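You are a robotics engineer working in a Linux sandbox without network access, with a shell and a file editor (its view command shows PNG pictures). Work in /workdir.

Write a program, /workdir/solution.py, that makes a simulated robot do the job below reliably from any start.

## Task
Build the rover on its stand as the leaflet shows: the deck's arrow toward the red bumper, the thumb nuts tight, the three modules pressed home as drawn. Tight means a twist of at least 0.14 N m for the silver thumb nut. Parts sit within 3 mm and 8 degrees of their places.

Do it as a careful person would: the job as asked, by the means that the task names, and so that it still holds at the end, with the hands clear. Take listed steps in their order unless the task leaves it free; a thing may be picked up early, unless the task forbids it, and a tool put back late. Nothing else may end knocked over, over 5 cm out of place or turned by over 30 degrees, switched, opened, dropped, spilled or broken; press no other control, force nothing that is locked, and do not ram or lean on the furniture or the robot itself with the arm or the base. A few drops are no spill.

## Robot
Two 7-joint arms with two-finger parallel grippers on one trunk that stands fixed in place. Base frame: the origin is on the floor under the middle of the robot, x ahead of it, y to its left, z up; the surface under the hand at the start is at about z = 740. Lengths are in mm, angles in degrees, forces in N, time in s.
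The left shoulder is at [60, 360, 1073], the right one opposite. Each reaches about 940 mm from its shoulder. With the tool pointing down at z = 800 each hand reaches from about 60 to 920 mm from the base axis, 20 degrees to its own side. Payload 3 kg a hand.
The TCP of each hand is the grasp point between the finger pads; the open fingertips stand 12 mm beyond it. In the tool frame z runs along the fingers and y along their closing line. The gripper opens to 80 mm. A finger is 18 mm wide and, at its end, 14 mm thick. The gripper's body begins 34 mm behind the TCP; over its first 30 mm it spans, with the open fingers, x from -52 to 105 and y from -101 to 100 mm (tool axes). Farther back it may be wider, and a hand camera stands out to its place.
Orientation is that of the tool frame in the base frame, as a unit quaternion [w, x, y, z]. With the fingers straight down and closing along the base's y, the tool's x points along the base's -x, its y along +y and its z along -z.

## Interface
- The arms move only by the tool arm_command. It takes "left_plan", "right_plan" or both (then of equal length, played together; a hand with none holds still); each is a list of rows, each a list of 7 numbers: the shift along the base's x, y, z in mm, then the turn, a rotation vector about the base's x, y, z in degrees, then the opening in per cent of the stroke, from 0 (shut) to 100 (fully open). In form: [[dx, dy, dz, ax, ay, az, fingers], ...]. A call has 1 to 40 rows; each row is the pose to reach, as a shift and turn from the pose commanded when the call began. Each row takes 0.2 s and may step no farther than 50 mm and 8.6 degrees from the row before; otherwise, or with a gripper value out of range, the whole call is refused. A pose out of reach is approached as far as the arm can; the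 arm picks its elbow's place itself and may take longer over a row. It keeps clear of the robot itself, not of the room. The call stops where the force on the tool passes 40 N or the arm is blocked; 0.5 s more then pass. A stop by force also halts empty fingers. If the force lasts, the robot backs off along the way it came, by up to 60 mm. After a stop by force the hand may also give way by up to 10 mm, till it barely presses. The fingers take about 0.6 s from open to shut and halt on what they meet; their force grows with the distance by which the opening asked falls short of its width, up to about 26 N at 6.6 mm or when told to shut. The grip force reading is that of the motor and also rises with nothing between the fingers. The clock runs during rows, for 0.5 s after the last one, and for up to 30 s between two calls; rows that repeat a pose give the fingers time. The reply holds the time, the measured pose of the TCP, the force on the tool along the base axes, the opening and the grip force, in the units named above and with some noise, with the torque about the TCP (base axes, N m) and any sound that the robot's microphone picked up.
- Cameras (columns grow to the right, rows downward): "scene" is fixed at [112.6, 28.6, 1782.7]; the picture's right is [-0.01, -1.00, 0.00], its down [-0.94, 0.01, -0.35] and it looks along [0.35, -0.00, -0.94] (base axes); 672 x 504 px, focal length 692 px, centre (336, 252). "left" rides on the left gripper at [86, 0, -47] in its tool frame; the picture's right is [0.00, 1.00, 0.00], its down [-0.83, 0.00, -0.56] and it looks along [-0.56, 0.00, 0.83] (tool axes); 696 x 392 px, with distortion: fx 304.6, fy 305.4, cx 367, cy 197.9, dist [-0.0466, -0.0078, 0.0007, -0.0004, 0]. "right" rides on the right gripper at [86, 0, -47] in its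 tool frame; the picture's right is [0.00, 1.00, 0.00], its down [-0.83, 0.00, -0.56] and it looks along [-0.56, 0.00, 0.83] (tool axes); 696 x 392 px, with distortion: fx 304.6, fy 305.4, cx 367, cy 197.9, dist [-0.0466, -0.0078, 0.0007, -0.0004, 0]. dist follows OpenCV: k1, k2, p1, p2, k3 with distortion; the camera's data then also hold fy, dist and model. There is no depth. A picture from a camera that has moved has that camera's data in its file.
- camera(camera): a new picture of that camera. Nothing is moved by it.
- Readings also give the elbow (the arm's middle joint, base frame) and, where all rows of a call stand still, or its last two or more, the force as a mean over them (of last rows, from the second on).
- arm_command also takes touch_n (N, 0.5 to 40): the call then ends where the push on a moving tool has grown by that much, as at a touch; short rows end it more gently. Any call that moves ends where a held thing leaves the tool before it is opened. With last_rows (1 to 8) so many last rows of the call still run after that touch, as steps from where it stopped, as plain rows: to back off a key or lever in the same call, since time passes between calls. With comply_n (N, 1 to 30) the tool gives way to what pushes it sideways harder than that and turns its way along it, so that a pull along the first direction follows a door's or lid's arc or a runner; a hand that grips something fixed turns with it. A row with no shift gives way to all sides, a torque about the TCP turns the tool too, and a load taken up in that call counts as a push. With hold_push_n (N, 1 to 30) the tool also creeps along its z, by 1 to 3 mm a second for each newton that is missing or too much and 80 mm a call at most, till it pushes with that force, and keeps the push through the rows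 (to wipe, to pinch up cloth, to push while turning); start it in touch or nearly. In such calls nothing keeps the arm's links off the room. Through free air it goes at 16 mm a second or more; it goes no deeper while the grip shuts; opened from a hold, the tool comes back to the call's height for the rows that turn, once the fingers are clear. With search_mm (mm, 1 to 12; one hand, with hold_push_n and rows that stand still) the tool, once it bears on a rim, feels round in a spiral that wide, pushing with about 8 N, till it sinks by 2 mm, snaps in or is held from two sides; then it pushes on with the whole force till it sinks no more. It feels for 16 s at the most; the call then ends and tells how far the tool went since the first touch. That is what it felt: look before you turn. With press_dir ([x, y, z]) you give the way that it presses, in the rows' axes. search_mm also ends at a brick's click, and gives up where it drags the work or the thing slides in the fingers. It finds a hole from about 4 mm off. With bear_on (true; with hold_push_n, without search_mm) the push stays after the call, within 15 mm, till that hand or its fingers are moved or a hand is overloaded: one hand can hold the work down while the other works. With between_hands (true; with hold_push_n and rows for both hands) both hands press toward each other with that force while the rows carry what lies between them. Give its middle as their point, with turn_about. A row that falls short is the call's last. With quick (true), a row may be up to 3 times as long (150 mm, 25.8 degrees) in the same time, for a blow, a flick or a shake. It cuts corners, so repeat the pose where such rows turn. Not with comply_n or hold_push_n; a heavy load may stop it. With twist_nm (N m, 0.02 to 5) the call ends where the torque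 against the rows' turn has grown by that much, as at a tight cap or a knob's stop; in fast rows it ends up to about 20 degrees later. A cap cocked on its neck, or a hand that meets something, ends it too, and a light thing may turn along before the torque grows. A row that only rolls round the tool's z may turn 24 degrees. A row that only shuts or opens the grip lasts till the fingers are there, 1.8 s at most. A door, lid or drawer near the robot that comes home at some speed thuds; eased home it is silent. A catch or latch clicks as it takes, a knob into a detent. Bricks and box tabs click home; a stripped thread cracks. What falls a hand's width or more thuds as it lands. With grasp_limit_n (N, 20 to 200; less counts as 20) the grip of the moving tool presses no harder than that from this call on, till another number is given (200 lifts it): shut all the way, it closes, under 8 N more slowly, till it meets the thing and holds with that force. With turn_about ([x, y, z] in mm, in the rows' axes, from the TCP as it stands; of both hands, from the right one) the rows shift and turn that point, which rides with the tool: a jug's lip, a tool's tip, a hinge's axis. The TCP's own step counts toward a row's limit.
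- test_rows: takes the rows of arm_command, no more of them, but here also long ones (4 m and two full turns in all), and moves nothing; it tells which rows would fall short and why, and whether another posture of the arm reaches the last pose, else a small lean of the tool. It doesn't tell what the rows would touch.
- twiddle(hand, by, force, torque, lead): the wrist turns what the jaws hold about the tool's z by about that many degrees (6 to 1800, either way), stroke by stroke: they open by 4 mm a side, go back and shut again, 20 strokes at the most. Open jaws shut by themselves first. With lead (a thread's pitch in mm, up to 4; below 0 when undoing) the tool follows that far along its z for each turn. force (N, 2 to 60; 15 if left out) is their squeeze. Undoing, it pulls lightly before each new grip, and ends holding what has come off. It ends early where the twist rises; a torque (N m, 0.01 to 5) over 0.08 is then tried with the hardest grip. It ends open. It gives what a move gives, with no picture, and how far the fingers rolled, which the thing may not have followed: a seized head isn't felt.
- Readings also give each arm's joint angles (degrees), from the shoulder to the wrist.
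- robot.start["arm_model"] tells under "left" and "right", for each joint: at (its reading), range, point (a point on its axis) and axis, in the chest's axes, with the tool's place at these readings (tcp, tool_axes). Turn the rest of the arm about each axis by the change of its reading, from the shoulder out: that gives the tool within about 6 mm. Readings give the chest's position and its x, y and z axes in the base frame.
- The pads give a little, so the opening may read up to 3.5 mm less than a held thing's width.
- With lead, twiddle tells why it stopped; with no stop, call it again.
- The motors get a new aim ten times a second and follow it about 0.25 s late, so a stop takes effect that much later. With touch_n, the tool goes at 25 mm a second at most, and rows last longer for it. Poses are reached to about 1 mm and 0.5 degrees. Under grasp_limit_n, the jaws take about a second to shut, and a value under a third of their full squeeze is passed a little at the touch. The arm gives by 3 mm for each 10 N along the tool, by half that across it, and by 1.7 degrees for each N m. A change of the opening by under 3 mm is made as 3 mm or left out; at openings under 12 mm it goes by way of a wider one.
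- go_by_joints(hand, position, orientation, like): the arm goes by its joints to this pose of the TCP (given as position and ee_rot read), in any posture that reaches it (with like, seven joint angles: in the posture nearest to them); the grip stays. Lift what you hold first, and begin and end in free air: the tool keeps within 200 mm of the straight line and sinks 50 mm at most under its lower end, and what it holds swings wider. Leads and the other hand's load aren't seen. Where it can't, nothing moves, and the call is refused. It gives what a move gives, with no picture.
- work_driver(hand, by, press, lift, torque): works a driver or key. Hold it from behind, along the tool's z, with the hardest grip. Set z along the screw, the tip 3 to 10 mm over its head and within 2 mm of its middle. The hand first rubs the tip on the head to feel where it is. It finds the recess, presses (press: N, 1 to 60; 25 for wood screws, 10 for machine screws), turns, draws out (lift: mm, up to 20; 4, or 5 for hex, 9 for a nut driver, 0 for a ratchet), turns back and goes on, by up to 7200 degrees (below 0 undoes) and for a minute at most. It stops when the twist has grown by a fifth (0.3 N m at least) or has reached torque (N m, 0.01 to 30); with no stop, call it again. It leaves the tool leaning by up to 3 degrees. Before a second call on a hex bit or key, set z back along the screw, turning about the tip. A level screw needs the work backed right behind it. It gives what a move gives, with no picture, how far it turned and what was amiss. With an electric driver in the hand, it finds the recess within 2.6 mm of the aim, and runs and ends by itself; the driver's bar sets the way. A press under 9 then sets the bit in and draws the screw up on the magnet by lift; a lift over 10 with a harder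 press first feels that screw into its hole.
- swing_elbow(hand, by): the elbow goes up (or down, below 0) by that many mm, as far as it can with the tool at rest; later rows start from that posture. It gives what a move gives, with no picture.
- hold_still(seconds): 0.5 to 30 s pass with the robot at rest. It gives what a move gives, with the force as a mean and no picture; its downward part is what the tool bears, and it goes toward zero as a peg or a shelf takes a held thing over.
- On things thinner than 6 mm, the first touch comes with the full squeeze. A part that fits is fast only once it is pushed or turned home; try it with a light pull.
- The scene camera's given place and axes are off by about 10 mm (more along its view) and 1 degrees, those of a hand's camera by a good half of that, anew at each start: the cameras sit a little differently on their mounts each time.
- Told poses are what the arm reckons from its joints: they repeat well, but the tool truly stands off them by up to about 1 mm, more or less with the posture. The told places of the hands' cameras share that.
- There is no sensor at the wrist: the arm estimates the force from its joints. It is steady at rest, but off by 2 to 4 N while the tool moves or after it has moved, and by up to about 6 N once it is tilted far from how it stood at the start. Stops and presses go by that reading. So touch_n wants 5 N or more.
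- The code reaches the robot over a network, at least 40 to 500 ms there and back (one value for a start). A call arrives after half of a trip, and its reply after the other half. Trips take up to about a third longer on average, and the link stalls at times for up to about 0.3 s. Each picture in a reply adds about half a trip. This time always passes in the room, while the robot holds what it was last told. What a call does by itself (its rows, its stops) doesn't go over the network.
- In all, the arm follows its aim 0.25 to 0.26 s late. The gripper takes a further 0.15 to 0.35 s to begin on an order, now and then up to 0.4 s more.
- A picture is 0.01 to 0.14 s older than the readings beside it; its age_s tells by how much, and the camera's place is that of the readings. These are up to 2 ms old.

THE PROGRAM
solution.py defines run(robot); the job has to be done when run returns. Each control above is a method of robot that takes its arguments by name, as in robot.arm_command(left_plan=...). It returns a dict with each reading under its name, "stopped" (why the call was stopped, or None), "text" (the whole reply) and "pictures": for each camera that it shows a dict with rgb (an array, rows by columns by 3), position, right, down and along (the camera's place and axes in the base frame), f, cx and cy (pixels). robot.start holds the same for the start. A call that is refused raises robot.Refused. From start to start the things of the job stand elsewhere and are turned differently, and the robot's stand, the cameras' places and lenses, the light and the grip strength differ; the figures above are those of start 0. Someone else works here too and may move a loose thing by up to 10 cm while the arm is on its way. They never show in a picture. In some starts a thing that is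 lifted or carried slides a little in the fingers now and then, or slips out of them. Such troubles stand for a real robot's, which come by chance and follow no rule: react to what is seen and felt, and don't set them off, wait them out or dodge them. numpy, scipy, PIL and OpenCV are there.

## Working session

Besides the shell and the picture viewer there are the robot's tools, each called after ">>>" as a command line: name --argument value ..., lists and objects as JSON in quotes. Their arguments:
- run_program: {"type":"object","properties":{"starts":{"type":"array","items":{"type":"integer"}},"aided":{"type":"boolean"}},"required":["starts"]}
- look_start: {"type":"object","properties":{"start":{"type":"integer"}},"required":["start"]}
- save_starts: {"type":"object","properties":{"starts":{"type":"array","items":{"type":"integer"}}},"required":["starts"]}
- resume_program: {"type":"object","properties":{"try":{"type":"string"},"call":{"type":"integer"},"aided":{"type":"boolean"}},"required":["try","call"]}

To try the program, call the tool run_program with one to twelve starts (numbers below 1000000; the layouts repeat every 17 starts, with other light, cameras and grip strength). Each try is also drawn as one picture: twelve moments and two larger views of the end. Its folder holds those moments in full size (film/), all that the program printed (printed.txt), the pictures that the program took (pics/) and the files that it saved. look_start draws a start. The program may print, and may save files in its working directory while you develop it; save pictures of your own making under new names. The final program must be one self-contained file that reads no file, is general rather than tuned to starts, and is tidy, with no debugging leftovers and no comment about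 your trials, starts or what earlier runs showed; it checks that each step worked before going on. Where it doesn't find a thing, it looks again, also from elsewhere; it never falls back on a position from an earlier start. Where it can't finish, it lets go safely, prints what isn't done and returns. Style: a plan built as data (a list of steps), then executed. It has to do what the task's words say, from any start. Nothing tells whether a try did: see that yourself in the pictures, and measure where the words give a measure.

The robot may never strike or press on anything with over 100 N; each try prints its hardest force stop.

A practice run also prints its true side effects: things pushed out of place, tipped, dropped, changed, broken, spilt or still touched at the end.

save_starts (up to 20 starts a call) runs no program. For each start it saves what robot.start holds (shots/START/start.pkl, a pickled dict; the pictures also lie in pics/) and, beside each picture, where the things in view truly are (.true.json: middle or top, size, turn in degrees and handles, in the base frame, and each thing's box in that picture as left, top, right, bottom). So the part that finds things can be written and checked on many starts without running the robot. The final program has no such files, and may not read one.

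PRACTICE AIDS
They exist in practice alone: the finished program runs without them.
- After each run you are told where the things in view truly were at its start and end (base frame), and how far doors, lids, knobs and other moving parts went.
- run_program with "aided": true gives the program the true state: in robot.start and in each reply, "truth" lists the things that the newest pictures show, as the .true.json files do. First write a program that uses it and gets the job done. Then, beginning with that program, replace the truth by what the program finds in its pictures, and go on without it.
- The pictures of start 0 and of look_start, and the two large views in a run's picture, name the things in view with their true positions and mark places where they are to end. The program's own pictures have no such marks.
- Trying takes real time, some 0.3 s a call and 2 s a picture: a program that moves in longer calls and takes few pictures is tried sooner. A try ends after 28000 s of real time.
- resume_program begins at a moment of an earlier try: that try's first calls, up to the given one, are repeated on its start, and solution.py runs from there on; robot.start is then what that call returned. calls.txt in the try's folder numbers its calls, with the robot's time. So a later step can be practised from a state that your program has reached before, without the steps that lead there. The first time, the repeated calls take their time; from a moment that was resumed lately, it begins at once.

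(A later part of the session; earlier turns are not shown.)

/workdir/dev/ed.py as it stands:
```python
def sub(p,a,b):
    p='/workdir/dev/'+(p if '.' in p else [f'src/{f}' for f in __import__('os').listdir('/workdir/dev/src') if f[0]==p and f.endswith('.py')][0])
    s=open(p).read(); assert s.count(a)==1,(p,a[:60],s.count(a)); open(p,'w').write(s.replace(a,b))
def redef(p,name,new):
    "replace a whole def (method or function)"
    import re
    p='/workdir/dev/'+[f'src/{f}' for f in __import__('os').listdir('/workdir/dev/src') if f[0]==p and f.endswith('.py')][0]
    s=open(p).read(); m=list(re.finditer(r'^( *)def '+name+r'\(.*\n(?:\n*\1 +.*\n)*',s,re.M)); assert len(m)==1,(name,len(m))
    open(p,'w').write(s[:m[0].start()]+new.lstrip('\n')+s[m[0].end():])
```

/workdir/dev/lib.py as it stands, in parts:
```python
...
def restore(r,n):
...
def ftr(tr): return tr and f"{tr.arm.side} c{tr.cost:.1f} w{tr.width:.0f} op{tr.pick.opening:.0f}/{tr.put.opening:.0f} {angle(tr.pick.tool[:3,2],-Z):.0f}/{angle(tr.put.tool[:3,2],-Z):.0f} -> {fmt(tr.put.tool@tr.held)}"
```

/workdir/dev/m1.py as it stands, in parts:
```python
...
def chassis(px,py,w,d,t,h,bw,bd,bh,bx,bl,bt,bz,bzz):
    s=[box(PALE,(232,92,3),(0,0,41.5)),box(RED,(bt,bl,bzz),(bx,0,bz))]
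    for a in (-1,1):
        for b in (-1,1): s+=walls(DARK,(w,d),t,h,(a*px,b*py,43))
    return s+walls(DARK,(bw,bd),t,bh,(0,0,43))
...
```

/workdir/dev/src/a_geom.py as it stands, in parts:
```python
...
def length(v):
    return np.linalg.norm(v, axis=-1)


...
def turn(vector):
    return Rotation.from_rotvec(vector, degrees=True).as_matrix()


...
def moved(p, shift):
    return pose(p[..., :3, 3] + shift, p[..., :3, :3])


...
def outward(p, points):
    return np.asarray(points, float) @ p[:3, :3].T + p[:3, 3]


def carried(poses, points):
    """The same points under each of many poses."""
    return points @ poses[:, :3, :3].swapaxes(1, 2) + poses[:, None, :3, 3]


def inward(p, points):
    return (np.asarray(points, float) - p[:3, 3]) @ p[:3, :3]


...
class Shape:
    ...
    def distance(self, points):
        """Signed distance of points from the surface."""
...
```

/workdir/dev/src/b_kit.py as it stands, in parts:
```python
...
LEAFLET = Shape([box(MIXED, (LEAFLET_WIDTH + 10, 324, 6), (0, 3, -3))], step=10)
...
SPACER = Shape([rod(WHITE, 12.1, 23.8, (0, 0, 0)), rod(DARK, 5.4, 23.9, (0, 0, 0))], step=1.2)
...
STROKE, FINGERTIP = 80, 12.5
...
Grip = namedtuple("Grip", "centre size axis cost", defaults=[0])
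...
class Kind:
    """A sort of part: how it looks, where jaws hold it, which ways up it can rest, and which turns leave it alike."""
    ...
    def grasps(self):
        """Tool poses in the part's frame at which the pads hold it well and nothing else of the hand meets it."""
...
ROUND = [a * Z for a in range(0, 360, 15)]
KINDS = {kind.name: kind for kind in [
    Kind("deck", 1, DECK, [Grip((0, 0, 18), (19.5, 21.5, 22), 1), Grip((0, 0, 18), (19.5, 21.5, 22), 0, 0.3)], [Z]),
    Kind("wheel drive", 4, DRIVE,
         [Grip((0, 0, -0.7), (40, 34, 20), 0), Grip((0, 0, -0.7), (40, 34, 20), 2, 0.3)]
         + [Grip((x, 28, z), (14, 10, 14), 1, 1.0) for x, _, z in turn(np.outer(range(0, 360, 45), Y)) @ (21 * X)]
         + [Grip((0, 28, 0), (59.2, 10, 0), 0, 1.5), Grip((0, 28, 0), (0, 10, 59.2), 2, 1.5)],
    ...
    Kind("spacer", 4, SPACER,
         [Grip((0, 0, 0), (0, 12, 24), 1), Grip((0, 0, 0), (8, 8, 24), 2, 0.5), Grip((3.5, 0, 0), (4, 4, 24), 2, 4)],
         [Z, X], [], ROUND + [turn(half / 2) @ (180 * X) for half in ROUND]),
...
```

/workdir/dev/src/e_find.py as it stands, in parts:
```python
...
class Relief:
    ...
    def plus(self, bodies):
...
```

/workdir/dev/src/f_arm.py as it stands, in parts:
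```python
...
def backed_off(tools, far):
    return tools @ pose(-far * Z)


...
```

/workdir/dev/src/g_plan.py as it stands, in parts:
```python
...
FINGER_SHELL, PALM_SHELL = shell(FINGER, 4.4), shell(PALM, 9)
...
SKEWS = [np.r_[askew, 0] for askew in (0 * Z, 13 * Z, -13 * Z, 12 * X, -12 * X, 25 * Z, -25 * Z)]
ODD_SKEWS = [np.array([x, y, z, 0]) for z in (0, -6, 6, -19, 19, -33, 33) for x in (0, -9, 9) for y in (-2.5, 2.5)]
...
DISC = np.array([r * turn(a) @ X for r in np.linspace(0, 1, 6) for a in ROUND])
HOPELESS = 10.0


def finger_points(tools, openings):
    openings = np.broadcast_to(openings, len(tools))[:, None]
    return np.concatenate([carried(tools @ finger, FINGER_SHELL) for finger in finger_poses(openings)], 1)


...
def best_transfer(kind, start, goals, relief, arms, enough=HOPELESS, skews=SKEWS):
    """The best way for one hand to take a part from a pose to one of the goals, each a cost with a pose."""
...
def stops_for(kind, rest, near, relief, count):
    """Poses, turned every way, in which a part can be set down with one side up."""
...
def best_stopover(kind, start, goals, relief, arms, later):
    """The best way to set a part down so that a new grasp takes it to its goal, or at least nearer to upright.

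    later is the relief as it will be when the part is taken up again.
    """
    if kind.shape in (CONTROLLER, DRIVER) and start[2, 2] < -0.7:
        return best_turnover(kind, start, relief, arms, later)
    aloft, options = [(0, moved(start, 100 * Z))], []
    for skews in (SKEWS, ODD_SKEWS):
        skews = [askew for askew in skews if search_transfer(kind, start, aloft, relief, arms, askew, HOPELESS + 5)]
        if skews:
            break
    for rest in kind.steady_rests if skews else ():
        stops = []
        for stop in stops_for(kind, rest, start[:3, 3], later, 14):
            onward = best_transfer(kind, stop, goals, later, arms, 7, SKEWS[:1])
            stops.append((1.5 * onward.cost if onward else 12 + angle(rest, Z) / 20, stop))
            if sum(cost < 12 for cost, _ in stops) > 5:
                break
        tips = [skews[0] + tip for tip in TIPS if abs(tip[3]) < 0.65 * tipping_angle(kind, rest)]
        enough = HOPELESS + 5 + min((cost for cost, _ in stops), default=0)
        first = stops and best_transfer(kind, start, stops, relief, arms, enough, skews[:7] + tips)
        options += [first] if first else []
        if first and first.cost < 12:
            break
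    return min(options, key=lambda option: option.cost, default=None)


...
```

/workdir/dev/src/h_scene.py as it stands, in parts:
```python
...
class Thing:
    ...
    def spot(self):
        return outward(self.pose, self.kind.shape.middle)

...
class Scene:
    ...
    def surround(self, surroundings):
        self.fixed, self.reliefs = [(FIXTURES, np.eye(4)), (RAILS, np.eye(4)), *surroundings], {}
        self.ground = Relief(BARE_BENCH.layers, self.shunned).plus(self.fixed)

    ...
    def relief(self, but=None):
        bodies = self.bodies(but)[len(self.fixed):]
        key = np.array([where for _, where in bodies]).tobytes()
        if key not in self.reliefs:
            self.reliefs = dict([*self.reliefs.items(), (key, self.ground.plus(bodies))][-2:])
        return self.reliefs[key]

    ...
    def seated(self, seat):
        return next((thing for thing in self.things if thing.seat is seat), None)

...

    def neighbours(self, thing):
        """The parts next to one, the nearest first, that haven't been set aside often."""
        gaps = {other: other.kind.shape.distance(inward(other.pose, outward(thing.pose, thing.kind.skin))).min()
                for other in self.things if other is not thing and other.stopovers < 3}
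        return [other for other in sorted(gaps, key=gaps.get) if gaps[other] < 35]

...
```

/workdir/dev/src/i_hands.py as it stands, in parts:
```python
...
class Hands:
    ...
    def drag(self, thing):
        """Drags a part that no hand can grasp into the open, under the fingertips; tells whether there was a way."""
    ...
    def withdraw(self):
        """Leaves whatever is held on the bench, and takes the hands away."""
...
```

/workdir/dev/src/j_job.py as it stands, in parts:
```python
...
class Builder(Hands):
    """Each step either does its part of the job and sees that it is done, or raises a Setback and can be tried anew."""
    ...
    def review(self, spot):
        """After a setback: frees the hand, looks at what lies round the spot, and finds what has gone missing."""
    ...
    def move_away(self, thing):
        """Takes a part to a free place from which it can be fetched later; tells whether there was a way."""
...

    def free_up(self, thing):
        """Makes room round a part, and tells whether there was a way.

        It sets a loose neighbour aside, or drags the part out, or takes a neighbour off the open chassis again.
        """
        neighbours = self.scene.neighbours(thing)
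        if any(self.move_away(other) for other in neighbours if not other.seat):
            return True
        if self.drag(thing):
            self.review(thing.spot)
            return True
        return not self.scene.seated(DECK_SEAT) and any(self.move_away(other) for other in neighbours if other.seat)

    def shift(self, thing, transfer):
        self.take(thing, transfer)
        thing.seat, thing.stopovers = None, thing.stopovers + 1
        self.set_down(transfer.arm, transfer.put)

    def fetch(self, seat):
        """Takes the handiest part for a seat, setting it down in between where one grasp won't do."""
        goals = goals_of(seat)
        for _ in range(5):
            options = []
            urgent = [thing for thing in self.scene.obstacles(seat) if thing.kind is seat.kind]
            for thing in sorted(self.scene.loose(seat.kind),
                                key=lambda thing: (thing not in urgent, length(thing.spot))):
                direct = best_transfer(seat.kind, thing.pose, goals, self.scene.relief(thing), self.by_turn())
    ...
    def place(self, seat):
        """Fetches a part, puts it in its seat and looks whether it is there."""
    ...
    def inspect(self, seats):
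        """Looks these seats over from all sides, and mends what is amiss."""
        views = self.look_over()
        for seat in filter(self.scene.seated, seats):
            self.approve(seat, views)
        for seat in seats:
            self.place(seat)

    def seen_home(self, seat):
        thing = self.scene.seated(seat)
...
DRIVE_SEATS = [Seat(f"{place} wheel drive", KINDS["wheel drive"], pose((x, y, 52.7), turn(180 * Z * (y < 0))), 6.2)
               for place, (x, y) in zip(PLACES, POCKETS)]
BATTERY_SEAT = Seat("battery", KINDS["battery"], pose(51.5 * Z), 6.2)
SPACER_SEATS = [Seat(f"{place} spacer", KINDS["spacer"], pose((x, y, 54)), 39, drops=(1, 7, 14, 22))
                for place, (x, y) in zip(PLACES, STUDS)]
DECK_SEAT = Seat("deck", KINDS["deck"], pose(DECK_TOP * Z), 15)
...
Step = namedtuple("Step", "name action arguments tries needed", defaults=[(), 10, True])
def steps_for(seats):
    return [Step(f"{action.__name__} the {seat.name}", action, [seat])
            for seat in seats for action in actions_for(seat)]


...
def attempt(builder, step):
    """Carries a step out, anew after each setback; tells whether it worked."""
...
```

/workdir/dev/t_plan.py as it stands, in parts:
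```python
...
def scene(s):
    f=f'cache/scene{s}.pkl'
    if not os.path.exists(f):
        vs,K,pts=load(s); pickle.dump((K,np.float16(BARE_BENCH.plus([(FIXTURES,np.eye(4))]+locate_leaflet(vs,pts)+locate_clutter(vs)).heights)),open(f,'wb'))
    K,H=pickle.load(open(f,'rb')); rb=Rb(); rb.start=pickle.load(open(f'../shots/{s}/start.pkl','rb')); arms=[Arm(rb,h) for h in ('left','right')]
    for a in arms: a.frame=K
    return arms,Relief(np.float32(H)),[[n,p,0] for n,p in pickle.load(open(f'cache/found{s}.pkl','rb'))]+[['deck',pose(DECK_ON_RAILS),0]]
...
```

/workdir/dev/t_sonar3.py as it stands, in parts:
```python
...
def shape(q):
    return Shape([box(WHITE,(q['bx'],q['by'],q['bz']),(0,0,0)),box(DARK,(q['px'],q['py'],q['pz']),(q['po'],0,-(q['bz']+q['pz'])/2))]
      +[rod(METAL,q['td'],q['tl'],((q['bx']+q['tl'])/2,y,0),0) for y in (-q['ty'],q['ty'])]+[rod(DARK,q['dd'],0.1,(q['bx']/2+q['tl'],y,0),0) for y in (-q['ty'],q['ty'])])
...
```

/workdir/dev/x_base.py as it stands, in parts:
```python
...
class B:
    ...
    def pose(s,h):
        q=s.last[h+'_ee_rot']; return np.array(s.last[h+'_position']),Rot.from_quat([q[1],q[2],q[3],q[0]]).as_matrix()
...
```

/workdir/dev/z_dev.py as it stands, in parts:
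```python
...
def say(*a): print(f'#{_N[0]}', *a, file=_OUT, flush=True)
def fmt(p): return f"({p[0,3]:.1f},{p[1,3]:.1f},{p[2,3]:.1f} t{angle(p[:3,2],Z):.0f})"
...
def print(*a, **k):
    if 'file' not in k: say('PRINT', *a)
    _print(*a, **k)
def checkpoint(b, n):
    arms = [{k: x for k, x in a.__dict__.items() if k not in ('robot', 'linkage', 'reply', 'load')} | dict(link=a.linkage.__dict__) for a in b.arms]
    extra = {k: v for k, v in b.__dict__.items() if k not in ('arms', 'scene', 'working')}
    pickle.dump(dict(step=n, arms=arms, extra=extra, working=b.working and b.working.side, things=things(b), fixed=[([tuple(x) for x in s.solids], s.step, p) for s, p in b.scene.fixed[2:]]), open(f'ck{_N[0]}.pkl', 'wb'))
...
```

```bash
cd /workdir/dev; cat > t_foot6.py <<'E'
from lib import *
from multiprocessing import Pool
R='34/514'; B=restore(R,228); K=KINDS['spacer']; L0=B.scene.fixed[2][1]; rest=B.scene.fixed[3:]
print(len(K.grasps.costs), [(t.kind.name,t.spot.round(),t.seat and t.seat.name) for t in B.scene.things])
def one(a):
    dy,x=a
    L=moved(L0,dy*Y); B.scene.surround([(LEAFLET,L)]+rest)
    c=outward(L,(x,-156.6,6.1)); w=pose(c,turn(-3.6*Z)@turn(90*Y)); out=[]
    for rel in (B.scene.ground.plus([(s.kind.shape,s.pose) for s in DRIVE_SEATS+[BATTERY_SEAT]]),B.scene.ground):
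        for sk in (SKEWS,ODD_SKEWS):
            t=best_transfer(K,w,[(0,moved(w,100*Z))],rel,B.arms,HOPELESS+5,sk)
            if t: break
        out.append(t and (ftr(t)[:28],'odd'*(sk is ODD_SKEWS)))
        if t: break
    return a,c.round(),out
with Pool(2) as P:
    for r in P.imap(one,[(dy,x) for dy in (0,12,24,43) for x in (-170,-125,-85,-40,0,45,150)]): print(*r,flush=True)
E
time python t_foot6.py; grep -n "def locate_leaflet" -A22 src/e_find.py; cat t_leaf.py | head -20
```

```text
20448 [('deck', array([255.,  20.,  41.]), None), ('battery', array([  41., -156.,   17.]), None), ('wheel drive', array([-327.,  110.,   23.]), None), ('wheel drive', array([-170., -142.,   28.]), None), ('thumb nut', array([ 102., -206.,   10.]), None), ('wheel drive', array([-231.,   27.,   31.]), None), ('range sensor', array([433., -57.,   9.]), None), ('controller', array([ 455., -121.,    7.]), None), ('wheel drive', array([-256., -169.,   28.]), None), ('motor driver', array([ 319., -100.,   18.]), None), ('thumb nut', array([ -24., -201.,   10.]), None), ('thumb nut', array([ 186., -202.,   10.]), None), ('spacer', array([ 268., -119.,   20.]), None), ('spacer', array([ 102., -149.,   20.]), None), ('spacer', array([251., -83.,  20.]), None), ('thumb nut', array([ 315., -166.,   14.]), None)]
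(0, -170) [-176.  138.    6.] [('left c5.3 w24 op38/38 15/15 ', '')]
(0, -125) [-132.  135.    6.] [('left c11.5 w24 op34/38 7/22 ', '')]
(0, -85) [-92. 132.   6.] [None, ('left c6.6 w24 op38/38 8/22 -', '')]
(0, -40) [-47. 129.   6.] [None, ('left c11.9 w24 op34/38 7/22 ', '')]
(0, 0) [ -7. 126.   6.] [None, None]
(0, 45) [ 38. 123.   6.] [None, None]
(0, 150) [143. 116.   6.] [('left c6.7 w24 op38/38 7/22 -', '')]
(12, -170) [-176.  150.    6.] [('left c5.3 w24 op38/38 15/15 ', '')]
(12, -125) [-132.  147.    6.] [('right c10.4 w24 op33/38 30/1', '')]
(12, -85) [-92. 144.   6.] [None, ('left c7.2 w24 op38/38 7/22 -', '')]
(12, -40) [-47. 141.   6.] [None, ('left c11.6 w24 op34/38 7/22 ', '')]
(12, 0) [ -7. 138.   6.] [None, ('right c9.1 w24 op38/38 30/15', '')]
(12, 45) [ 38. 135.   6.] [None, None]
(12, 150) [143. 128.   6.] [('left c7.2 w24 op38/38 7/22 -', '')]
(24, -170) [-176.  162.    6.] [('left c5.3 w24 op38/38 15/15 ', '')]
(24, -125) [-132.  159.    6.] [('right c9.0 w24 op38/38 30/15', '')]
(24, -85) [-92. 156.   6.] [None, ('left c7.2 w24 op38/38 7/22 -', '')]
(24, -40) [-47. 153.   6.] [None, ('right c10.5 w24 op38/38 30/1', '')]
(24, 0) [ -7. 150.   6.] [('right c8.6 w24 op38/38 30/15', '')]
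(24, 45) [ 38. 147.   6.] [None, ('left c12.2 w24 op34/38 7/22 ', '')]
(24, 150) [143. 140.   6.] [('left c9.5 w24 op38/38 30/15 ', '')]
(43, -170) [-176.  181.    6.] [('left c5.3 w24 op38/38 15/15 ', '')]
(43, -125) [-132.  178.    6.] [('left c10.1 w24 op34/38 15/15', '')]
(43, -85) [-92. 175.   6.] [('right c9.3 w24 op38/38 30/15', '')]
(43, -40) [-47. 172.   6.] [('right c9.0 w24 op33/38 30/15', '')]
(43, 0) [ -7. 169.   6.] [('left c6.8 w24 op38/38 7/22 -', '')]
(43, 45) [ 38. 166.   6.] [('right c8.8 w24 op29/38 30/15', '')]
(43, 150) [143. 159.   6.] [('left c7.4 w24 op38/38 30/15 ', '')]
319:def locate_leaflet(views, points):
320-    """The slanted board behind the mat: its plane from the points seen on it, its ends from their brightness."""
321-    points = points[(points[:, 1] > 130) & (points[:, 2] > 8) & (abs(points[:, 0]) < 450)]
322-    most, board = 12, None
323-    for yaw, slope in itertools.product(np.arange(-20, 20.1, 0.25), range(35, 76, 5)):
324-        axes = turn(yaw * Z) @ turn(slope * X)
325-        local = points @ axes
326-        level = np.median(local[:, 2]) if len(points) else 0
327-        flat = ramp(abs(local[:, 2] - level), 2.5, 0.5)
328-        if flat.sum() > most:
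329-            middle = np.percentile(local[flat > 0, 0], (2, 98)).mean(), 160 - level / np.tan(np.radians(slope)), level
330-            most, board = flat.sum(), pose(axes @ middle, axes)
331-    if board is None:
332-        return []
333-    strip = outward(board, np.dstack(np.meshgrid(np.arange(-300, 300), np.arange(-150, -70, 2), 0)))
334-    total, count = 0, 1e-3
335-    for view in views:
336-        uv = view.project(strip)
337-        total, count = total + view.shows(uv) * sample(view.balanced, uv).mean(2), count + view.shows(uv)
338-    rise = np.gradient(ndimage.gaussian_filter1d((total / count).mean(0), 1.5))
339-    return [(LEAFLET,
340-             board @ pose((np.argmax(rise[:-LEAFLET_WIDTH] - rise[LEAFLET_WIDTH:]) + LEAFLET_WIDTH / 2 - 300) * X))]
341-
from lib import *
# how well is the leaflet's plane known? grid fit against a least-squares refinement, two halves of the points each
for s in range(17):
    vs,K,pts=load(s)
    P=pts[(pts[:,1]>130)&(pts[:,2]>8)&(abs(pts[:,0])<450)]
    L=locate_leaflet(vs,pts)[0][1]; loc=inward(L,P); flat=loc[abs(loc[:,2])<2.5]
    def plane(f):
        A=np.c_[f[:,0],f[:,1]+160,np.ones(len(f))]; w=np.ones(len(f))
        for _ in range(5):
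            c=np.linalg.lstsq(A*w[:,None],f[:,2]*w,rcond=None)[0]; w=1/np.sqrt(1+((A@c-f[:,2])/0.7)**2)
        return c, np.std(A@c-f[:,2])
    c,sd=plane(flat)
    print(s,len(flat),f'foot y {outward(L,[0,-160,0])[1]:.0f} slope {angle(L[:3,2],Z):.0f} dyaw {np.degrees(c[0]):.2f} dslope {np.degrees(c[1]):.2f} at foot {c[2]-200*c[0]:.1f} {c[2]:.1f} {c[2]+200*c[0]:.1f} sd {sd:.2f}  up {np.percentile(flat[:,1]+160,(0,50,100)).round()}')
real	1m56.317s
user	3m48.028s
sys	0m1.591s
```

```bash
cd /workdir/dev; cat > t_foot8.py <<'E'
from lib import *
from multiprocessing import Pool
R='34/514'; B=restore(R,228); K0=KINDS['spacer']; L0=B.scene.fixed[2][1]; rest=B.scene.fixed[3:]
def one(a):
    g=a
    K=Kind('spacer',4,SPACER,[g],[Z,X],[],ROUND + [turn(half / 2) @ (180 * X) for half in ROUND])
    out=[len(K.grasps.costs)]
    for dy,x in [(0,0),(0,45),(0,25),(12,45),(0,-40),(0,60)]:
        L=moved(L0,dy*Y); B.scene.surround([(LEAFLET,L)]+rest)
        c=outward(L,(x,-156.6,6.1)); w=pose(c,turn(-3.6*Z)@turn(90*Y))
        for sk in (SKEWS,ODD_SKEWS):
            t=best_transfer(K,w,[(0,moved(w,100*Z))],B.scene.ground,B.arms,HOPELESS+5,sk)
            if t: break
        m=t and inward(t.pick.tool,c)
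        out.append(t and (round(float(t.cost),1),round(float(6-length(np.maximum([abs(m[0])-9,m[2]-FINGERTIP],0))),1),'odd'*(sk is ODD_SKEWS)))
    return g,out
with Pool(2) as P:
    for r in P.imap(one,[Grip((c,0,0),(s,s,24),2,3) for c,s in [(3.5,4),(4.3,3),(4.5,3),(5,2)]]): print(*r,flush=True)
E
time python t_foot8.py
```

```text
Grip(centre=(3.5, 0, 0), size=(4, 4, 24), axis=2, cost=3) [7824, None, None, (10.5, 5.6, ''), None, (10.9, 5.0, ''), None]
Grip(centre=(4.3, 0, 0), size=(3, 3, 24), axis=2, cost=3) [7392, (9.1, 4.3, ''), None, (8.8, 3.8, ''), None, (9.1, 5.1, ''), None]
Grip(centre=(4.5, 0, 0), size=(3, 3, 24), axis=2, cost=3) [7392, (8.3, 4.1, ''), None, (8.6, 4.1, ''), None, (9.1, 5.0, ''), None]
Grip(centre=(5, 0, 0), size=(2, 2, 24), axis=2, cost=3) [7920, (7.0, 3.3, ''), (8.7, 3.2, ''), (8.1, 3.0, ''), None, (8.6, 5.2, ''), None]
real	0m38.006s
user	1m11.857s
sys	0m0.467s
```

```bash
cd /workdir/dev; cat > e_tmp.py <<'E'
from ed import *
sub('b','Grip((3.5, 0, 0), (4, 4, 24), 2, 4)','Grip((5, 0, 0), (2, 2, 24), 2, 4)')
redef('h','neighbours','''
    def near(self, points, within, but):
        """The parts near some points, the nearest first, that haven't been set aside often."""
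        gaps = {thing: thing.kind.shape.distance(inward(thing.pose, points)).min()
                for thing in self.things if thing is not but and thing.stopovers < 3}
        return [thing for thing in sorted(gaps, key=gaps.get) if gaps[thing] < within]
''')
redef('j','free_up','''
    def free_up(self, thing):
        """Makes room round a part, and tells whether there was a way.

        It sets a loose neighbour aside, or drags the part out, or else takes away what is in the hand's way,
        even off the open chassis.
        """
        neighbours = self.scene.near(outward(thing.pose, thing.kind.skin), 35, thing)
        if any(self.move_away(other) for other in neighbours if not other.seat):
            return True
        if self.drag(thing):
            self.review(thing.spot)
            return True
        others = self.in_the_way(thing) + [other for other in neighbours if other.seat]
        return any(self.move_away(other) for other in others if not (other.seat and self.scene.seated(DECK_SEAT)))

    def in_the_way(self, thing):
        """The parts that keep the hand from the grasp which it would take if this part lay alone."""
        aloft = [(0, moved(thing.pose, 100 * Z))]
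        alone = best_transfer(thing.kind, thing.pose, aloft, self.scene.ground, self.arms, LAST_RESORT)
        if not alone:
            return []
        tools = np.array([backed_off(alone.pick.tool, back) for back in (0, 25, 50)])
        hand = np.concatenate([carried(tools, PALM_SHELL), finger_points(tools, alone.pick.opening)], 1)
        return self.scene.near(hand.reshape(-1, 3), 7, thing)
''')
sub('j','''        for seat in seats:
            self.place(seat)

    def seen_home''','''        while not all(map(self.scene.seated, seats)):
            self.place(next(seat for seat in seats if not self.scene.seated(seat)))

    def seen_home''')
sub('g','HOPELESS = 10.0\n','HOPELESS, LAST_RESORT = 10.0, 15.0\n')
E
python e_tmp.py; rm e_tmp.py; sed -i 's/HOPELESS + 5/LAST_RESORT/' src/g_plan.py; grep -n "LAST_RESORT\|neighbours" src/*.py; cat x_fresh.py; cat build.sh; cat z_dev.py
```

```text
src/g_plan.py:36:HOPELESS, LAST_RESORT = 10.0, 15.0
src/g_plan.py:255:        skews = [askew for askew in skews if search_transfer(kind, start, aloft, relief, arms, askew, LAST_RESORT)]
src/g_plan.py:266:        enough = LAST_RESORT + min((cost for cost, _ in stops), default=0)
src/j_job.py:158:        neighbours = self.scene.near(outward(thing.pose, thing.kind.skin), 35, thing)
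src/j_job.py:159:        if any(self.move_away(other) for other in neighbours if not other.seat):
src/j_job.py:164:        others = self.in_the_way(thing) + [other for other in neighbours if other.seat]
src/j_job.py:170:        alone = best_transfer(thing.kind, thing.pose, aloft, self.scene.ground, self.arms, LAST_RESORT)
_Builder = Builder
def fresh(robot):
    """Starts the job anew in a resumed state of a final-build try."""
    now = robot.start; robot.start = pickle.load(open(SAVED, 'rb')); b = Builder(robot)
    for a in b.arms:
        a.reply = now; a.commanded = tool_pose(now, a.side); a.jaws = float(a.reading('opening'))
    for a in b.arms:
        if a.tool[2, 3] < 1000: a.slide(at_height(a.tool, 1000))
        a.set_jaws(STROKE)
    return b
def _run(robot):
    b = fresh(robot)
    for step in PLAN:
        if not attempt(b, step) and step.needed: break
    if UNTIL > 50: b.withdraw()
#!/usr/bin/env bash
# build.sh            -> final solution;  build.sh dev "python lines" [extra file] -> with logging wrapper
cd /workdir/dev
cat src/*.py > ../solution.py
if [ "$1" = dev ]; then cat z_dev.py >> ../solution.py; [ -n "$3" ] && cat $3 >> ../solution.py; echo "$2" >> ../solution.py; fi
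python -m py_compile ../solution.py && wc -l ../solution.py


# ================================================================ development wrapper
import pickle, time, os, sys, traceback, glob
np.set_printoptions(precision=1, suppress=True, linewidth=200)
cv2.setNumThreads(1)
_OUT = open('log.txt', 'w'); _T0 = time.time(); _TR = []; _N = [0]; _TS = [0]
def say(*a): print(f'#{_N[0]}', *a, file=_OUT, flush=True)
def fmt(p): return f"({p[0,3]:.1f},{p[1,3]:.1f},{p[2,3]:.1f} t{angle(p[:3,2],Z):.0f})"
def six(a, b): return ' '.join(f'{v:.1f}' for v in difference(a, b))
class Spy:
    def __init__(s, r): s.r = r; s.start = r.start; s.Refused = r.Refused
    def __getattr__(s, name):
        def call(**k):
            t = time.time()
            try: r = getattr(s.r, name)(**k)
            except s.Refused as e: say('REFUSED', name, e); raise
            if r.get('truth'): _TR.append((_N[0] + 1, r['truth'])); pickle.dump(_TR, open('truth.pkl', 'wb'))
            _N[0] += 1; _TS[0] = r.get('time_s', _TS[0])
            h = k.get('hand') or ('left' if 'left_plan' in k else 'right' if 'right_plan' in k else None)
            extra = [l[:170] for l in r['text'].split('\n') if not l.startswith(('left_', 'right_', 'chest', 'time_s', 'stops so far', 'left joints allow', 'right joints allow'))]
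            if h: say('  .', name[:3], h[0], len(k.get(h + '_plan', [])), r[h + '_position'], 'F', r[h + '_wrist_force'], 'M', r[h + '_wrist_torque'], 'op', r[h + '_opening'], r[h + '_finger_force'], f"q{np.array(r[h + '_joint angles']).astype(int).tolist()} {time.time() - t:.1f}s")
            if h and extra: say('  NOTE', extra)
            return r
        return call
def wrap(owner, name, after=None, before=None):
    f = owner[name] if isinstance(owner, dict) else getattr(owner, name)
    def g(*a, **k):
        m = before(*a, **k) if before else None
        r = f(*a, **k)
        if after: after(r, m, *a, **k)
        return r
    g.__name__ = name
    owner.__setitem__(name, g) if isinstance(owner, dict) else setattr(owner, name, g)
_B = [None]; os.makedirs('views', exist_ok=True)
def things(b): return [(t.kind.name, t.pose, t.seat and t.seat.name, t.stopovers, t.fast) for t in b.scene.things] if b.scene else []
def _look(v, m, arm):
    d = {k: x for k, x in v.__dict__.items() if k != 'rgb'}
    pickle.dump(dict(view=d, png=cv2.imencode('.png', v.rgb)[1], side=arm.side, things=things(_B[0]), load=arm.load and _B[0].scene.things.index(arm.load), held=arm.held, frame=arm.frame, correction=arm.correction), open(f'views/{_N[0]}.pkl', 'wb')); say('  look')
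wrap(Arm, 'look', _look)
wrap(Hands, 'take', before=lambda s, t, tr: say('TAKE', t.kind.name, fmt(t.pose), f"{tr.arm.side} c{tr.cost:.1f} w{tr.width:.0f} op{tr.pick.opening:.0f}/{tr.put.opening:.0f} {angle(tr.pick.tool[:3,2],-Z):.0f}/{angle(tr.put.tool[:3,2],-Z):.0f} ->", fmt(tr.put.tool @ tr.held)))
wrap(Hands, 'refind', lambda r, m, s, t, v: say(' refind', six(m, t.pose)), lambda s, t, v: t.pose)
wrap(Hands, 'study_load', lambda r, m, s, a: say(' held', six(m, a.held)), lambda s, a: a.held)
wrap(Builder, 'follow_board', lambda r, m, s, *a: m is not s.arms[0].frame and say('REANCHOR', six(np.eye(4), inverse(m) @ s.arms[0].frame)), lambda s, *a: s.arms[0].frame)
wrap(Builder, 'locate_seat', lambda r, m, s, seat, *a: say(' seat', six(seat.pose, r)))
wrap(Hands, 'drag', lambda r, m, s, t: say('DRAG', t.kind.name, r, fmt(m), fmt(t.pose)), lambda s, t: t.pose)
wrap(Arm, 'sink', lambda r, m, a, low, *x: say(f' sink {a.load and a.load.kind.name} above {a.tool[2,3] - low:.1f}', fmt(a.tool @ a.held), 'F', a.reading('wrist_force')))
wrap(Builder, 'push', lambda r, m, s, a, low, *x: say(f' push snap {a.snapped} above {a.tool[2,3] - low - 3:.1f}', 'F', a.reading('wrist_force')))
wrap(Builder, 'stroke', lambda r, m, s, a, t, a0, a1, *x: say(f' stroke {a1 - a0} twist {r[1]:.2f}', fmt(r[0])))
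wrap(Arm, 'settle', lambda r, m, a, g, *x, **k: say('  settle', r, _N[0] - m, six(g, a.tool)), lambda *a, **k: _N[0])
wrap(globals(), 'confirm', lambda r, m, k, w, *a, **kw: say('  confirm', k.name, r and f'{r.score:.2f}/{r.share:.2f} {six(w, r.pose)}'))
wrap(globals(), 'identify', lambda r, m, spot, *a: say('  identify', spot, r and f'{r.kind.name} {r.score:.2f}/{r.share:.2f} {fmt(r.pose)}'))
wrap(globals(), 'fit', lambda r, m, sh, st, *a, **k: sys._getframe(2).f_code.co_name not in ('search', 'confirm') and say('  fit', sys._getframe(2).f_code.co_name, f'{r[1]:.2f}', six(st, r[0])))
_print = print
def print(*a, **k):
    if 'file' not in k: say('PRINT', *a)
    _print(*a, **k)
def checkpoint(b, n):
    arms = [{k: x for k, x in a.__dict__.items() if k not in ('robot', 'linkage', 'reply', 'load')} | dict(link=a.linkage.__dict__) for a in b.arms]
    extra = {k: v for k, v in b.__dict__.items() if k not in ('arms', 'scene', 'working')}
    pickle.dump(dict(step=n, arms=arms, extra=extra, working=b.working and b.working.side, things=things(b), fixed=[([tuple(x) for x in s.solids], s.step, p) for s, p in b.scene.fixed[2:]]), open(f'ck{_N[0]}.pkl', 'wb'))
def restore(robot, f):
    d = pickle.load(open(f, 'rb')); b = Builder.__new__(Builder); b.arms = []; b.__dict__.update(d['extra'])
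    for x in d['arms']:
        a = Arm.__new__(Arm); a.linkage = Linkage.__new__(Linkage); a.linkage.__dict__.update(x.pop('link')); a.__dict__.update(x, robot=robot, reply=robot.start, load=None, snapped=False); b.arms.append(a)
    b.working = next((a for a in b.arms if a.side == d['working']), None)
    b.scene = Scene([(Shape([Solid(*x) for x in s], st), p) for s, st, p in d['fixed']])
    for n, p, seat, so, *fast in d['things']:
        t = Thing(KINDS[n], p); t.fast = any(fast); t.stopovers = so; t.seat = next((s for s in SEATS if s.name == seat), None); b.scene.things.append(t)
    return b, d['step']
RESUME, UNTIL, ONLY = None, 99, None
_attempt, _run, _Builder_init = attempt, run, Builder.__init__
def attempt(b, step, *a, **k):
    _B[0] = b; n = [s.name for s in PLAN].index(step.name) if step.name in [s.name for s in PLAN] else -1
    if n == UNTIL: checkpoint(b, n)
    if n >= UNTIL: return True
    say('STEP', n, step.name, f'sim {_TS[0]:.0f} real {time.time() - _T0:.0f} cpu {time.process_time():.0f}')
    if b.scene and n >= 0: checkpoint(b, n)
    return _attempt(b, step, *a, **k)
def run(robot):
    robot = Spy(robot)
    try:
        if RESUME:
            b, n = restore(robot, RESUME); _B[0] = b; _N[0] = int(RESUME.split('ck')[-1][:-4])
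            if callable(ONLY): ONLY(b)
            else:
                for step in [PLAN[k] for k in ONLY] if ONLY else PLAN[n:]:
                    if not attempt(b, step) and step.needed: break
                b.withdraw()
        else: _run(robot)
    except Exception: say('CRASH', traceback.format_exc()); raise
    import resource
    say('END', f'sim {_TS[0]:.0f} real {time.time() - _T0:.0f} cpu {time.process_time():.0f} mem {resource.getrusage(0).ru_maxrss >> 10}')
```

```bash
cd /workdir/dev; bash build.sh dev 'SAVED="/workdir/shots/514/start.pkl"; UNTIL=3' x_fresh.py; cat L F
```

```text
2560 ../solution.py
#!/usr/bin/env bash
awk -v a=$2 -v b=$3 '{n=substr($1,2)+0} n>=a&&n<=b' /workdir/runs/*${1%/*}_start${1#*/}/log.txt | sed -E 's/ M \[[^]]*\]//; s/, /,/g; s/ [0-9.]+s$//' | cut -c1-150
#!/usr/bin/env bash
grep -v " fit " | sed 's/ M \[.*\] op/ op/; s/ q\[.*//; s/  */ /g' | cut -c1-${1:-100}
```

>>> resume_program --try "032_start514" --call 144 --aided true

```text
start 514: the program ran to its end; ended at 412 s after 121 calls; force stops 0; side effects: none; picture: runs/035_start514/film.png
truly, at the start (base frame, mm): wheel drive middle [365.0, 252.0, 768.0], turned -5.0 degrees; wheel drive middle [339.0, 338.0, 768.0], turned 81.0 degrees; wheel drive middle [617.0, 409.0, 763.0], turned -69.0 degrees; wheel drive middle [535.0, 313.0, 771.0], turned 76.0 degrees; rover battery middle [409.0, 128.0, 757.0], turned -46.0 degrees; deck spacer middle [359.0, -20.0, 760.0], turned 176.0 degrees; deck spacer middle [426.0, -169.0, 760.0], turned 53.0 degrees; deck spacer middle [605.0, -27.0, 746.0], turned 93.0 degrees; deck spacer middle [389.0, -186.0, 760.0], turned -161.0 degrees; rover deck middle [528.0, -173.0, 781.0], turned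 -90.0 degrees; silver thumb nut middle [307.0, 106.0, 750.0], turned -90.0 degrees; silver thumb nut middle [302.0, -19.0, 750.0], turned -90.0 degrees; silver thumb nut middle [306.0, -103.0, 749.0], turned -92.0 degrees; silver thumb nut middle [342.0, -233.0, 754.0], turned -131.0 degrees; motor driver middle [408.0, -237.0, 757.0], turned -60.0 degrees; rover controller middle [388.0, -373.0, 746.0], turned 176.0 degrees
truly, at the end (base frame, mm): wheel drive middle [365.0, 252.0, 768.0], turned -5.0 degrees; wheel drive middle [339.0, 338.0, 768.0], turned 81.0 degrees; wheel drive middle [617.0, 409.0, 763.0], turned -69.0 degrees; wheel drive middle [535.0, 313.0, 771.0], turned 76.0 degrees; rover battery middle [352.0, 42.0, 757.0], turned -133.0 degrees; deck spacer middle [359.0, -20.0, 760.0], turned 176.0 degrees; deck spacer middle [426.0, -169.0, 760.0], turned 53.0 degrees; deck spacer middle [631.0, 26.0, 746.0], turned -3.0 degrees; deck spacer middle [389.0, -186.0, 760.0], turned -161.0 degrees; rover deck middle [528.0, -173.0, 781.0], turned -90.0 degrees; silver thumb nut middle [307.0, 106.0, 750.0], turned -90.0 degrees; silver thumb nut middle [302.0, -19.0, 750.0], turned -90.0 degrees; silver thumb nut middle [306.0, -103.0, 749.0], turned -92.0 degrees; silver thumb nut middle [342.0, -233.0, 754.0], turned -131.0 degrees; motor driver middle [408.0, -237.0, 757.0], turned -60.0 degrees; rover controller middle [388.0, -373.0, 746.0], turned 176.0 degrees
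make room round the chassis: the jaws missed the spacer
```

```bash
cd /workdir/dev; ./L 35/514 0 400 | ./F 130 | grep -v "confirm\|  look\|hol " | awk -F'[# ]' '$2>=80' | head -120
```

```text
#81 look
#81 identify [ 42. -154. 30.] battery 1.37/0.85 (40.7,-155.8,17.6 t0)
#81 identify [-170. -142. 13.] wheel drive 1.40/0.85 (-177.4,-141.6,24.8 t26)
#81 identify [-318. 94. 32.] wheel drive 1.48/0.84 (-329.6,116.1,18.4 t143)
#81 identify [ 102. -210. 13.] thumb nut 0.57/0.84 (101.7,-206.3,9.8 t90)
#81 identify [-222. 14. 40.] wheel drive 1.16/0.85 (-232.3,20.1,28.1 t25)
#81 identify [426. -62. 13.] range sensor 1.66/0.75 (429.9,-54.2,6.2 t89)
#81 identify [ 450. -118. 13.] controller 1.48/0.78 (453.9,-120.6,10.2 t4)
#81 identify [ 318. -110. 21.] motor driver 1.81/0.90 (319.1,-100.3,18.2 t30)
#81 identify [-250. -182. 21.] wheel drive 1.46/0.91 (-256.8,-175.9,24.7 t26)
#81 identify [ -26. -210. 5.] thumb nut 0.47/0.80 (-24.1,-201.2,9.6 t50)
#81 identify [ 186. -210. 13.] thumb nut 0.51/0.78 (185.6,-202.2,9.6 t42)
#81 identify [ 270. -118. 30.] spacer 0.78/0.87 (268.0,-119.2,20.1 t180)
#81 identify [250. -82. 30.] spacer 0.72/0.86 (250.8,-82.3,20.3 t179)
#81 identify [ 102. -150. 30.] spacer 0.72/0.81 (102.2,-149.3,19.9 t1)
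#81 identify [ 318. -162. 13.] thumb nut 0.78/0.82 (314.8,-166.5,14.0 t0)
#81 identify [-78. 26. 74.] None
#81 identify [-374. 70. 13.] None
#81 identify [ 54. 114. 5.] spacer 0.66/0.73 (42.5,122.1,6.2 t90)
#81 STEP 1 find the parts sim 328 real 75 cpu 22
#81 STEP 2 make room round the chassis sim 328 real 75 cpu 22
#81 TAKE spacer (42.5,122.1,6.2 t90) left c26.9 w24 op41/38 7/7 -> (-60.0,-145.0,14.0 t90)
#82 . go_ l 0 [593.9,30.8,831.9] F [-1.2,0.3,-1.3] op 79.7 0.1
#83 . arm l 2 [593.7,30.8,821.2] F [-1.5,-0.3,0.6] op 79.7 0.1
#85 look
#86 . arm l 2 [593.8,30.9,821.4] F [-1.6,-0.3,0.5] op 40.6 0.0
#87 . arm l 3 [593.4,31.0,857.5] F [0.5,-0.4,-1.8] op 40.6 0.1
#88 . go_ l 0 [611.0,40.0,857.9] F [-0.4,0.4,0.0] op 40.6 0.0
#89 . arm l 5 [610.9,40.6,809.0] F [-0.5,-0.4,0.0] op 40.6 0.0
#91 look
#91 refind -0.6 1.2 -0.3 -0.0 -0.4 1.0
#92 . arm l 6 [613.7,42.8,780.7] F [-0.4,-0.9,-1.0] op 40.6 0.0
#92 settle True 1 -0.5 -0.3 -0.0 0.2 0.2 0.1
#93 . arm l 5 [616.3,43.0,761.2] F [-1.0,-1.2,0.1] op 40.6 0.1
#94 . arm l 1 [616.0,41.9,761.2] F [-0.9,-0.3,-0.5] op 40.6 0.1
#95 . arm l 1 [617.3,41.5,760.2] F [-1.0,-0.8,-0.6] op 40.6 0.1
#96 . arm l 1 [616.2,42.5,760.8] F [0.6,-1.6,-0.5] op 40.6 0.0
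#96 settle True 4 -0.2 -0.2 -0.1 0.1 -0.1 -0.5
#97 . arm l 2 [616.3,42.7,760.9] F [0.9,-1.3,-0.6] op 0.0 19.8
#98 . arm l 2 [616.3,42.7,760.9] F [0.8,-1.4,-0.6] op 40.0 0.0
#99 . arm l 6 [609.7,42.7,810.9] F [-0.8,-0.4,-2.7] op 40.0 0.1
#99 PRINT make room round the chassis: the jaws missed the spacer
#101 . arm l 2 [609.9,42.7,810.8] F [-0.8,-0.4,-2.7] op 80.0 0.1
#102 . go_ l 0 [449.3,80.5,954.0] F [-0.7,-0.4,0.2] op 80.0 0.1
#104 look
#105 . go_ l 0 [462.9,99.0,951.1] F [-0.2,-2.0,-1.4] op 80.0 0.1
#107 look
#108 . go_ l 0 [492.3,30.6,937.2] F [-1.1,-0.2,-1.1] op 80.0 0.2
#110 look
#111 . go_ l 0 [604.9,46.4,858.7] F [-1.9,0.0,0.7] op 80.0 0.0
#113 look
#114 . arm l 3 [604.5,46.6,907.2] F [0.6,-0.9,-2.4] op 80.0 0.1
#115 . go_ l 0 [628.1,37.1,906.9] F [0.0,-0.6,-0.1] op 80.0 0.0
#116 . arm l 5 [628.4,37.3,862.1] F [-0.4,-1.9,-0.1] op 80.0 0.1
#118 look
#119 . go_ l 0 [607.2,12.8,857.3] F [0.9,-0.1,-1.4] op 80.0 0.1
#121 look
#121 identify [ 66.4 116.4 13. ] spacer 0.70/0.77 (56.2,123.2,5.7 t88)
#121 DRAG spacer False (56.2,123.2,5.7 t88) (56.2,123.2,5.7 t88)
#121 END sim 412 real 187 cpu 93 mem 412
```

```bash
cd /workdir/dev; sed -n '1,3p;80,82p;224,226p' ../runs/035_start514/calls.txt | cut -c1-140; ls ../runs/035_start514; python - <<'E'
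from ed import *
sub('b','Grip((5, 0, 0), (2, 2, 24), 2, 4)','Grip((3.5, 0, 0), (4, 4, 24), 2, 4)')
E
cat > x_foot.py <<'E'
def foot_test(b):
    K = KINDS['spacer']; L = b.scene.fixed[2][1]
    t = min(b.scene.loose(K), key=lambda t: length(t.spot - (102, -149, 20)))
    stuck = min(b.scene.loose(K), key=lambda t: length(t.spot - (42, 122, 6)))
    lie = [(0, s) for s in stops_for(K, X, t.spot, b.scene.relief(t), 30)]
    b.shift(t, best_transfer(K, t.pose, lie, b.scene.relief(t), b.arms))
    w = pose(outward(L, (FOOT_X, -157.6, 7.2)), turn(-3.6 * Z) @ turn(90 * Y)); w[2, 3] = 6.3
    tr = best_transfer(K, t.pose, [(0, w)], b.scene.relief(t), b.arms, 20); say('to foot', fmt(w), tr and tr.cost)
    b.shift(t, tr); t.stopovers = 0
    b.review(t.spot); say('at foot', fmt(t.pose), t in b.scene.things); checkpoint(b, 3)
    foot_rest(b)
def foot_rest(b):
    K = KINDS['spacer']; t = min(b.scene.loose(K), key=lambda t: length(t.spot - (FOOT_X, 130, 6)))
    seats = [DRIVE_SEATS[0], BATTERY_SEAT, SPACER_SEATS[0]]
    for step in steps_for(seats[:2]): attempt(b, step)
    checkpoint(b, 3)
    loose = b.scene.loose; b.scene.loose = lambda k: [x for x in loose(k) if k is not K or x is t]
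    attempt(b, steps_for(seats[2:])[0]); attempt(b, Step('inspect', Builder.inspect, [seats])); b.withdraw()
E
bash build.sh dev 'RESUME="/workdir/runs/035_start514/ck81.pkl"; ONLY=foot_test; FOOT_X=-85' x_foot.py
```

```text
1 1.4 s go_by_joints
2 2.7 s go_by_joints
3 3.8 s hold_still
80 87.8 s camera
81 121.4 s go_by_joints
82 122.5 s hold_still
224 327.5 s hold_still
225 327.5 s camera
226 359.7 s go_by_joints
calls.txt
ck121.pkl
ck81.pkl
film
film.png
log.txt
pics
printed.txt
solution.py
truth.pkl
views
2563 ../solution.py
```

>>> resume_program --try "035_start514" --call 225 --aided true

```text
start 514: the program crashed; ended at 366 s after 25 calls; force stops 0; side effects: none; picture: runs/036_start514/film.png
truly, at the start (base frame, mm): wheel drive middle [365.0, 252.0, 768.0], turned -5.0 degrees; wheel drive middle [339.0, 338.0, 768.0], turned 81.0 degrees; wheel drive middle [617.0, 409.0, 763.0], turned -69.0 degrees; wheel drive middle [535.0, 313.0, 771.0], turned 76.0 degrees; rover battery middle [409.0, 128.0, 757.0], turned -46.0 degrees; deck spacer middle [359.0, -20.0, 760.0], turned 176.0 degrees; deck spacer middle [426.0, -169.0, 760.0], turned 53.0 degrees; deck spacer middle [605.0, -27.0, 746.0], turned 93.0 degrees; deck spacer middle [389.0, -186.0, 760.0], turned -161.0 degrees; rover deck middle [528.0, -173.0, 781.0], turned -90.0 degrees; silver thumb nut middle [307.0, 106.0, 750.0], turned -90.0 degrees; silver thumb nut middle [302.0, -19.0, 750.0], turned -90.0 degrees; silver thumb nut middle [306.0, -103.0, 749.0], turned -92.0 degrees; silver thumb nut middle [342.0, -233.0, 754.0], turned -131.0 degrees; motor driver middle [408.0, -237.0, 757.0], turned -60.0 degrees; rover controller middle [388.0,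 -373.0, 746.0], turned 176.0 degrees
truly, at the end (base frame, mm): wheel drive middle [365.0, 252.0, 768.0], turned -5.0 degrees; wheel drive middle [339.0, 338.0, 768.0], turned 81.0 degrees; wheel drive middle [617.0, 409.0, 763.0], turned -69.0 degrees; wheel drive middle [535.0, 313.0, 771.0], turned 76.0 degrees; rover battery middle [352.0, 42.0, 757.0], turned -133.0 degrees; deck spacer middle [464.0, 422.0, 754.0], turned 142.0 degrees; deck spacer middle [426.0, -169.0, 760.0], turned 53.0 degrees; deck spacer middle [631.0, 40.0, 746.0], turned -3.0 degrees; deck spacer middle [389.0, -186.0, 760.0], turned -161.0 degrees; rover deck middle [528.0, -173.0, 781.0], turned -90.0 degrees; silver thumb nut middle [307.0, 106.0, 750.0], turned -90.0 degrees; silver thumb nut middle [302.0, -19.0, 750.0], turned -90.0 degrees; silver thumb nut middle [306.0, -103.0, 749.0], turned -92.0 degrees; silver thumb nut middle [342.0, -233.0, 754.0], turned -131.0 degrees; motor driver middle [408.0, -237.0, 757.0], turned -60.0 degrees; rover controller middle [388.0, -373.0, 746.0], turned 176.0 degrees
Traceback (most recent call last):
  File "solution.py", line 2536, in run
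    if callable(ONLY): ONLY(b)
                       ~~~~^^^
  File "solution.py", line 2553, in foot_test
    b.shift(t, tr); t.stopovers = 0
    ~~~~~~~^^^^^^^
  File "solution.py", line 2111, in shift
    self.take(thing, transfer)
    ~~~~~~~~~^^^^^^^^^^^^^^^^^
  File "solution.py", line 2480, in g
    m = before(*a, **k) if before else None
        ~~~~~~^^^^^^^^^
  File "solution.py", line 2492, in <lambda>
    wrap(Hands, 'take', before=lambda s, t, tr: say('TAKE', t.kind.name, fmt(t.pose), f"{tr.arm.side} c{tr.cost:.1f} w{tr.width:.0f} op{tr.pick.opening:.0f}/{tr.put.opening:.0f} {angle(tr.pick.tool[:3,2],-Z):.0f}/{angle(tr.put.tool[:3,2],-Z):.0f} ->", fmt(tr.put.tool @ tr.held)))
                                                                                         ^^^^^^
AttributeError: 'NoneType' object has no attribute 'arm'
```

```bash
cd /workdir/dev; ./L 36/514 0 400 | ./F 130 | grep "TAKE\|foot"; cat > t_tmp.py <<'E'
from lib import *
B=restore('35/514',81); K=KINDS['spacer']; L=B.scene.fixed[2][1]
t=min(B.scene.loose(K), key=lambda t: length(t.spot - (102, -149, 20))); rel=B.scene.relief(t)
print(L)
start=pose((-120,-150,14),turn(90*Y))
for x in (-110,-100,-85,150):
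  for up in (-156.6,-159,-161):
    w = pose(outward(L, (x, up, 6.1-(up+156.6)*1.73)), L[:3,:3] @ turn(90 * Y)); 
    a=best_transfer(K,w,[(0,start)],rel,B.arms,20,SKEWS[:1]); b=best_transfer(K,start,[(0,w)],rel,B.arms,20,SKEWS[:1])
    print(x,fmt(w),ftr(a),'|',ftr(b))
E
python t_tmp.py
```

```text
#81 TAKE spacer (102.2,-149.3,19.9 t1) left c6.8 w12 op26/26 59/30 -> (-340.0,-45.0,14.0 t90)
#106 to foot (-92.1,130.5,6.3 t90) None
 File "solution.py",line 2553,in foot_test
 wrap(Hands,'take',before=lambda s,t,tr: say('TAKE',t.kind.name,fmt(t.pose),f"{tr.arm.side} c{tr.cost:.1f} w{tr.width:.0f} op{tr.p
[[  1.     0.03  -0.05  -2.08]
 [ -0.06   0.5   -0.86 210.18]
 [  0.     0.87   0.5  138.56]
 [  0.     0.     0.     1.  ]]
-110 (-117.0,133.5,6.0 t90) None | None
-110 (-117.3,128.7,6.0 t90) None | None
-110 (-117.5,124.7,6.0 t90) None | None
-100 (-107.0,132.9,6.0 t90) None | None
-100 (-107.3,128.1,6.0 t90) None | None
-100 (-107.5,124.1,6.0 t90) None | None
-85 (-92.0,131.9,6.0 t90) None | None
-85 (-92.3,127.2,6.0 t90) None | None
-85 (-92.6,123.2,6.0 t90) None | None
150 (142.5,117.6,6.0 t90) None | None
150 (142.2,112.8,6.0 t90) None | None
150 (142.0,108.8,6.0 t90) None | None
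```

```bash
cd /workdir/dev; sed -i 's/start=pose((-120,-150,14),turn(90\*Y))/start=pose((-60,-145,14),turn(90*Y))/' t_tmp.py; python t_tmp.py | tail -12
```

```text
-110 (-117.0,133.5,6.0 t90) right c11.0 w24 op38/38 7/52 -> (-60.0,-145.0,14.0 t90) | right c16.4 w24 op38/38 45/30 -> (-117.0,133.5,6.0 t90)
-110 (-117.3,128.7,6.0 t90) right c10.0 w24 op38/38 7/52 -> (-60.0,-145.0,14.0 t90) | None
-110 (-117.5,124.7,6.0 t90) right c9.8 w24 op38/38 7/52 -> (-60.0,-145.0,14.0 t90) | None
-100 (-107.0,132.9,6.0 t90) right c11.0 w24 op38/38 7/52 -> (-60.0,-145.0,14.0 t90) | None
-100 (-107.3,128.1,6.0 t90) right c9.9 w24 op38/38 7/52 -> (-60.0,-145.0,14.0 t90) | None
-100 (-107.5,124.1,6.0 t90) right c9.7 w24 op38/38 7/52 -> (-60.0,-145.0,14.0 t90) | None
-85 (-92.0,131.9,6.0 t90) right c10.9 w24 op38/38 7/52 -> (-60.0,-145.0,14.0 t90) | None
-85 (-92.3,127.2,6.0 t90) right c9.9 w24 op38/38 7/52 -> (-60.0,-145.0,14.0 t90) | None
-85 (-92.6,123.2,6.0 t90) right c9.7 w24 op38/38 7/52 -> (-60.0,-145.0,14.0 t90) | None
150 (142.5,117.6,6.0 t90) right c10.9 w24 op38/38 7/52 -> (-60.0,-145.0,14.0 t90) | None
150 (142.2,112.8,6.0 t90) right c9.5 w24 op38/38 7/52 -> (-60.0,-145.0,14.0 t90) | None
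150 (142.0,108.8,6.0 t90) right c9.3 w24 op38/38 7/52 -> (-60.0,-145.0,14.0 t90) | None
```

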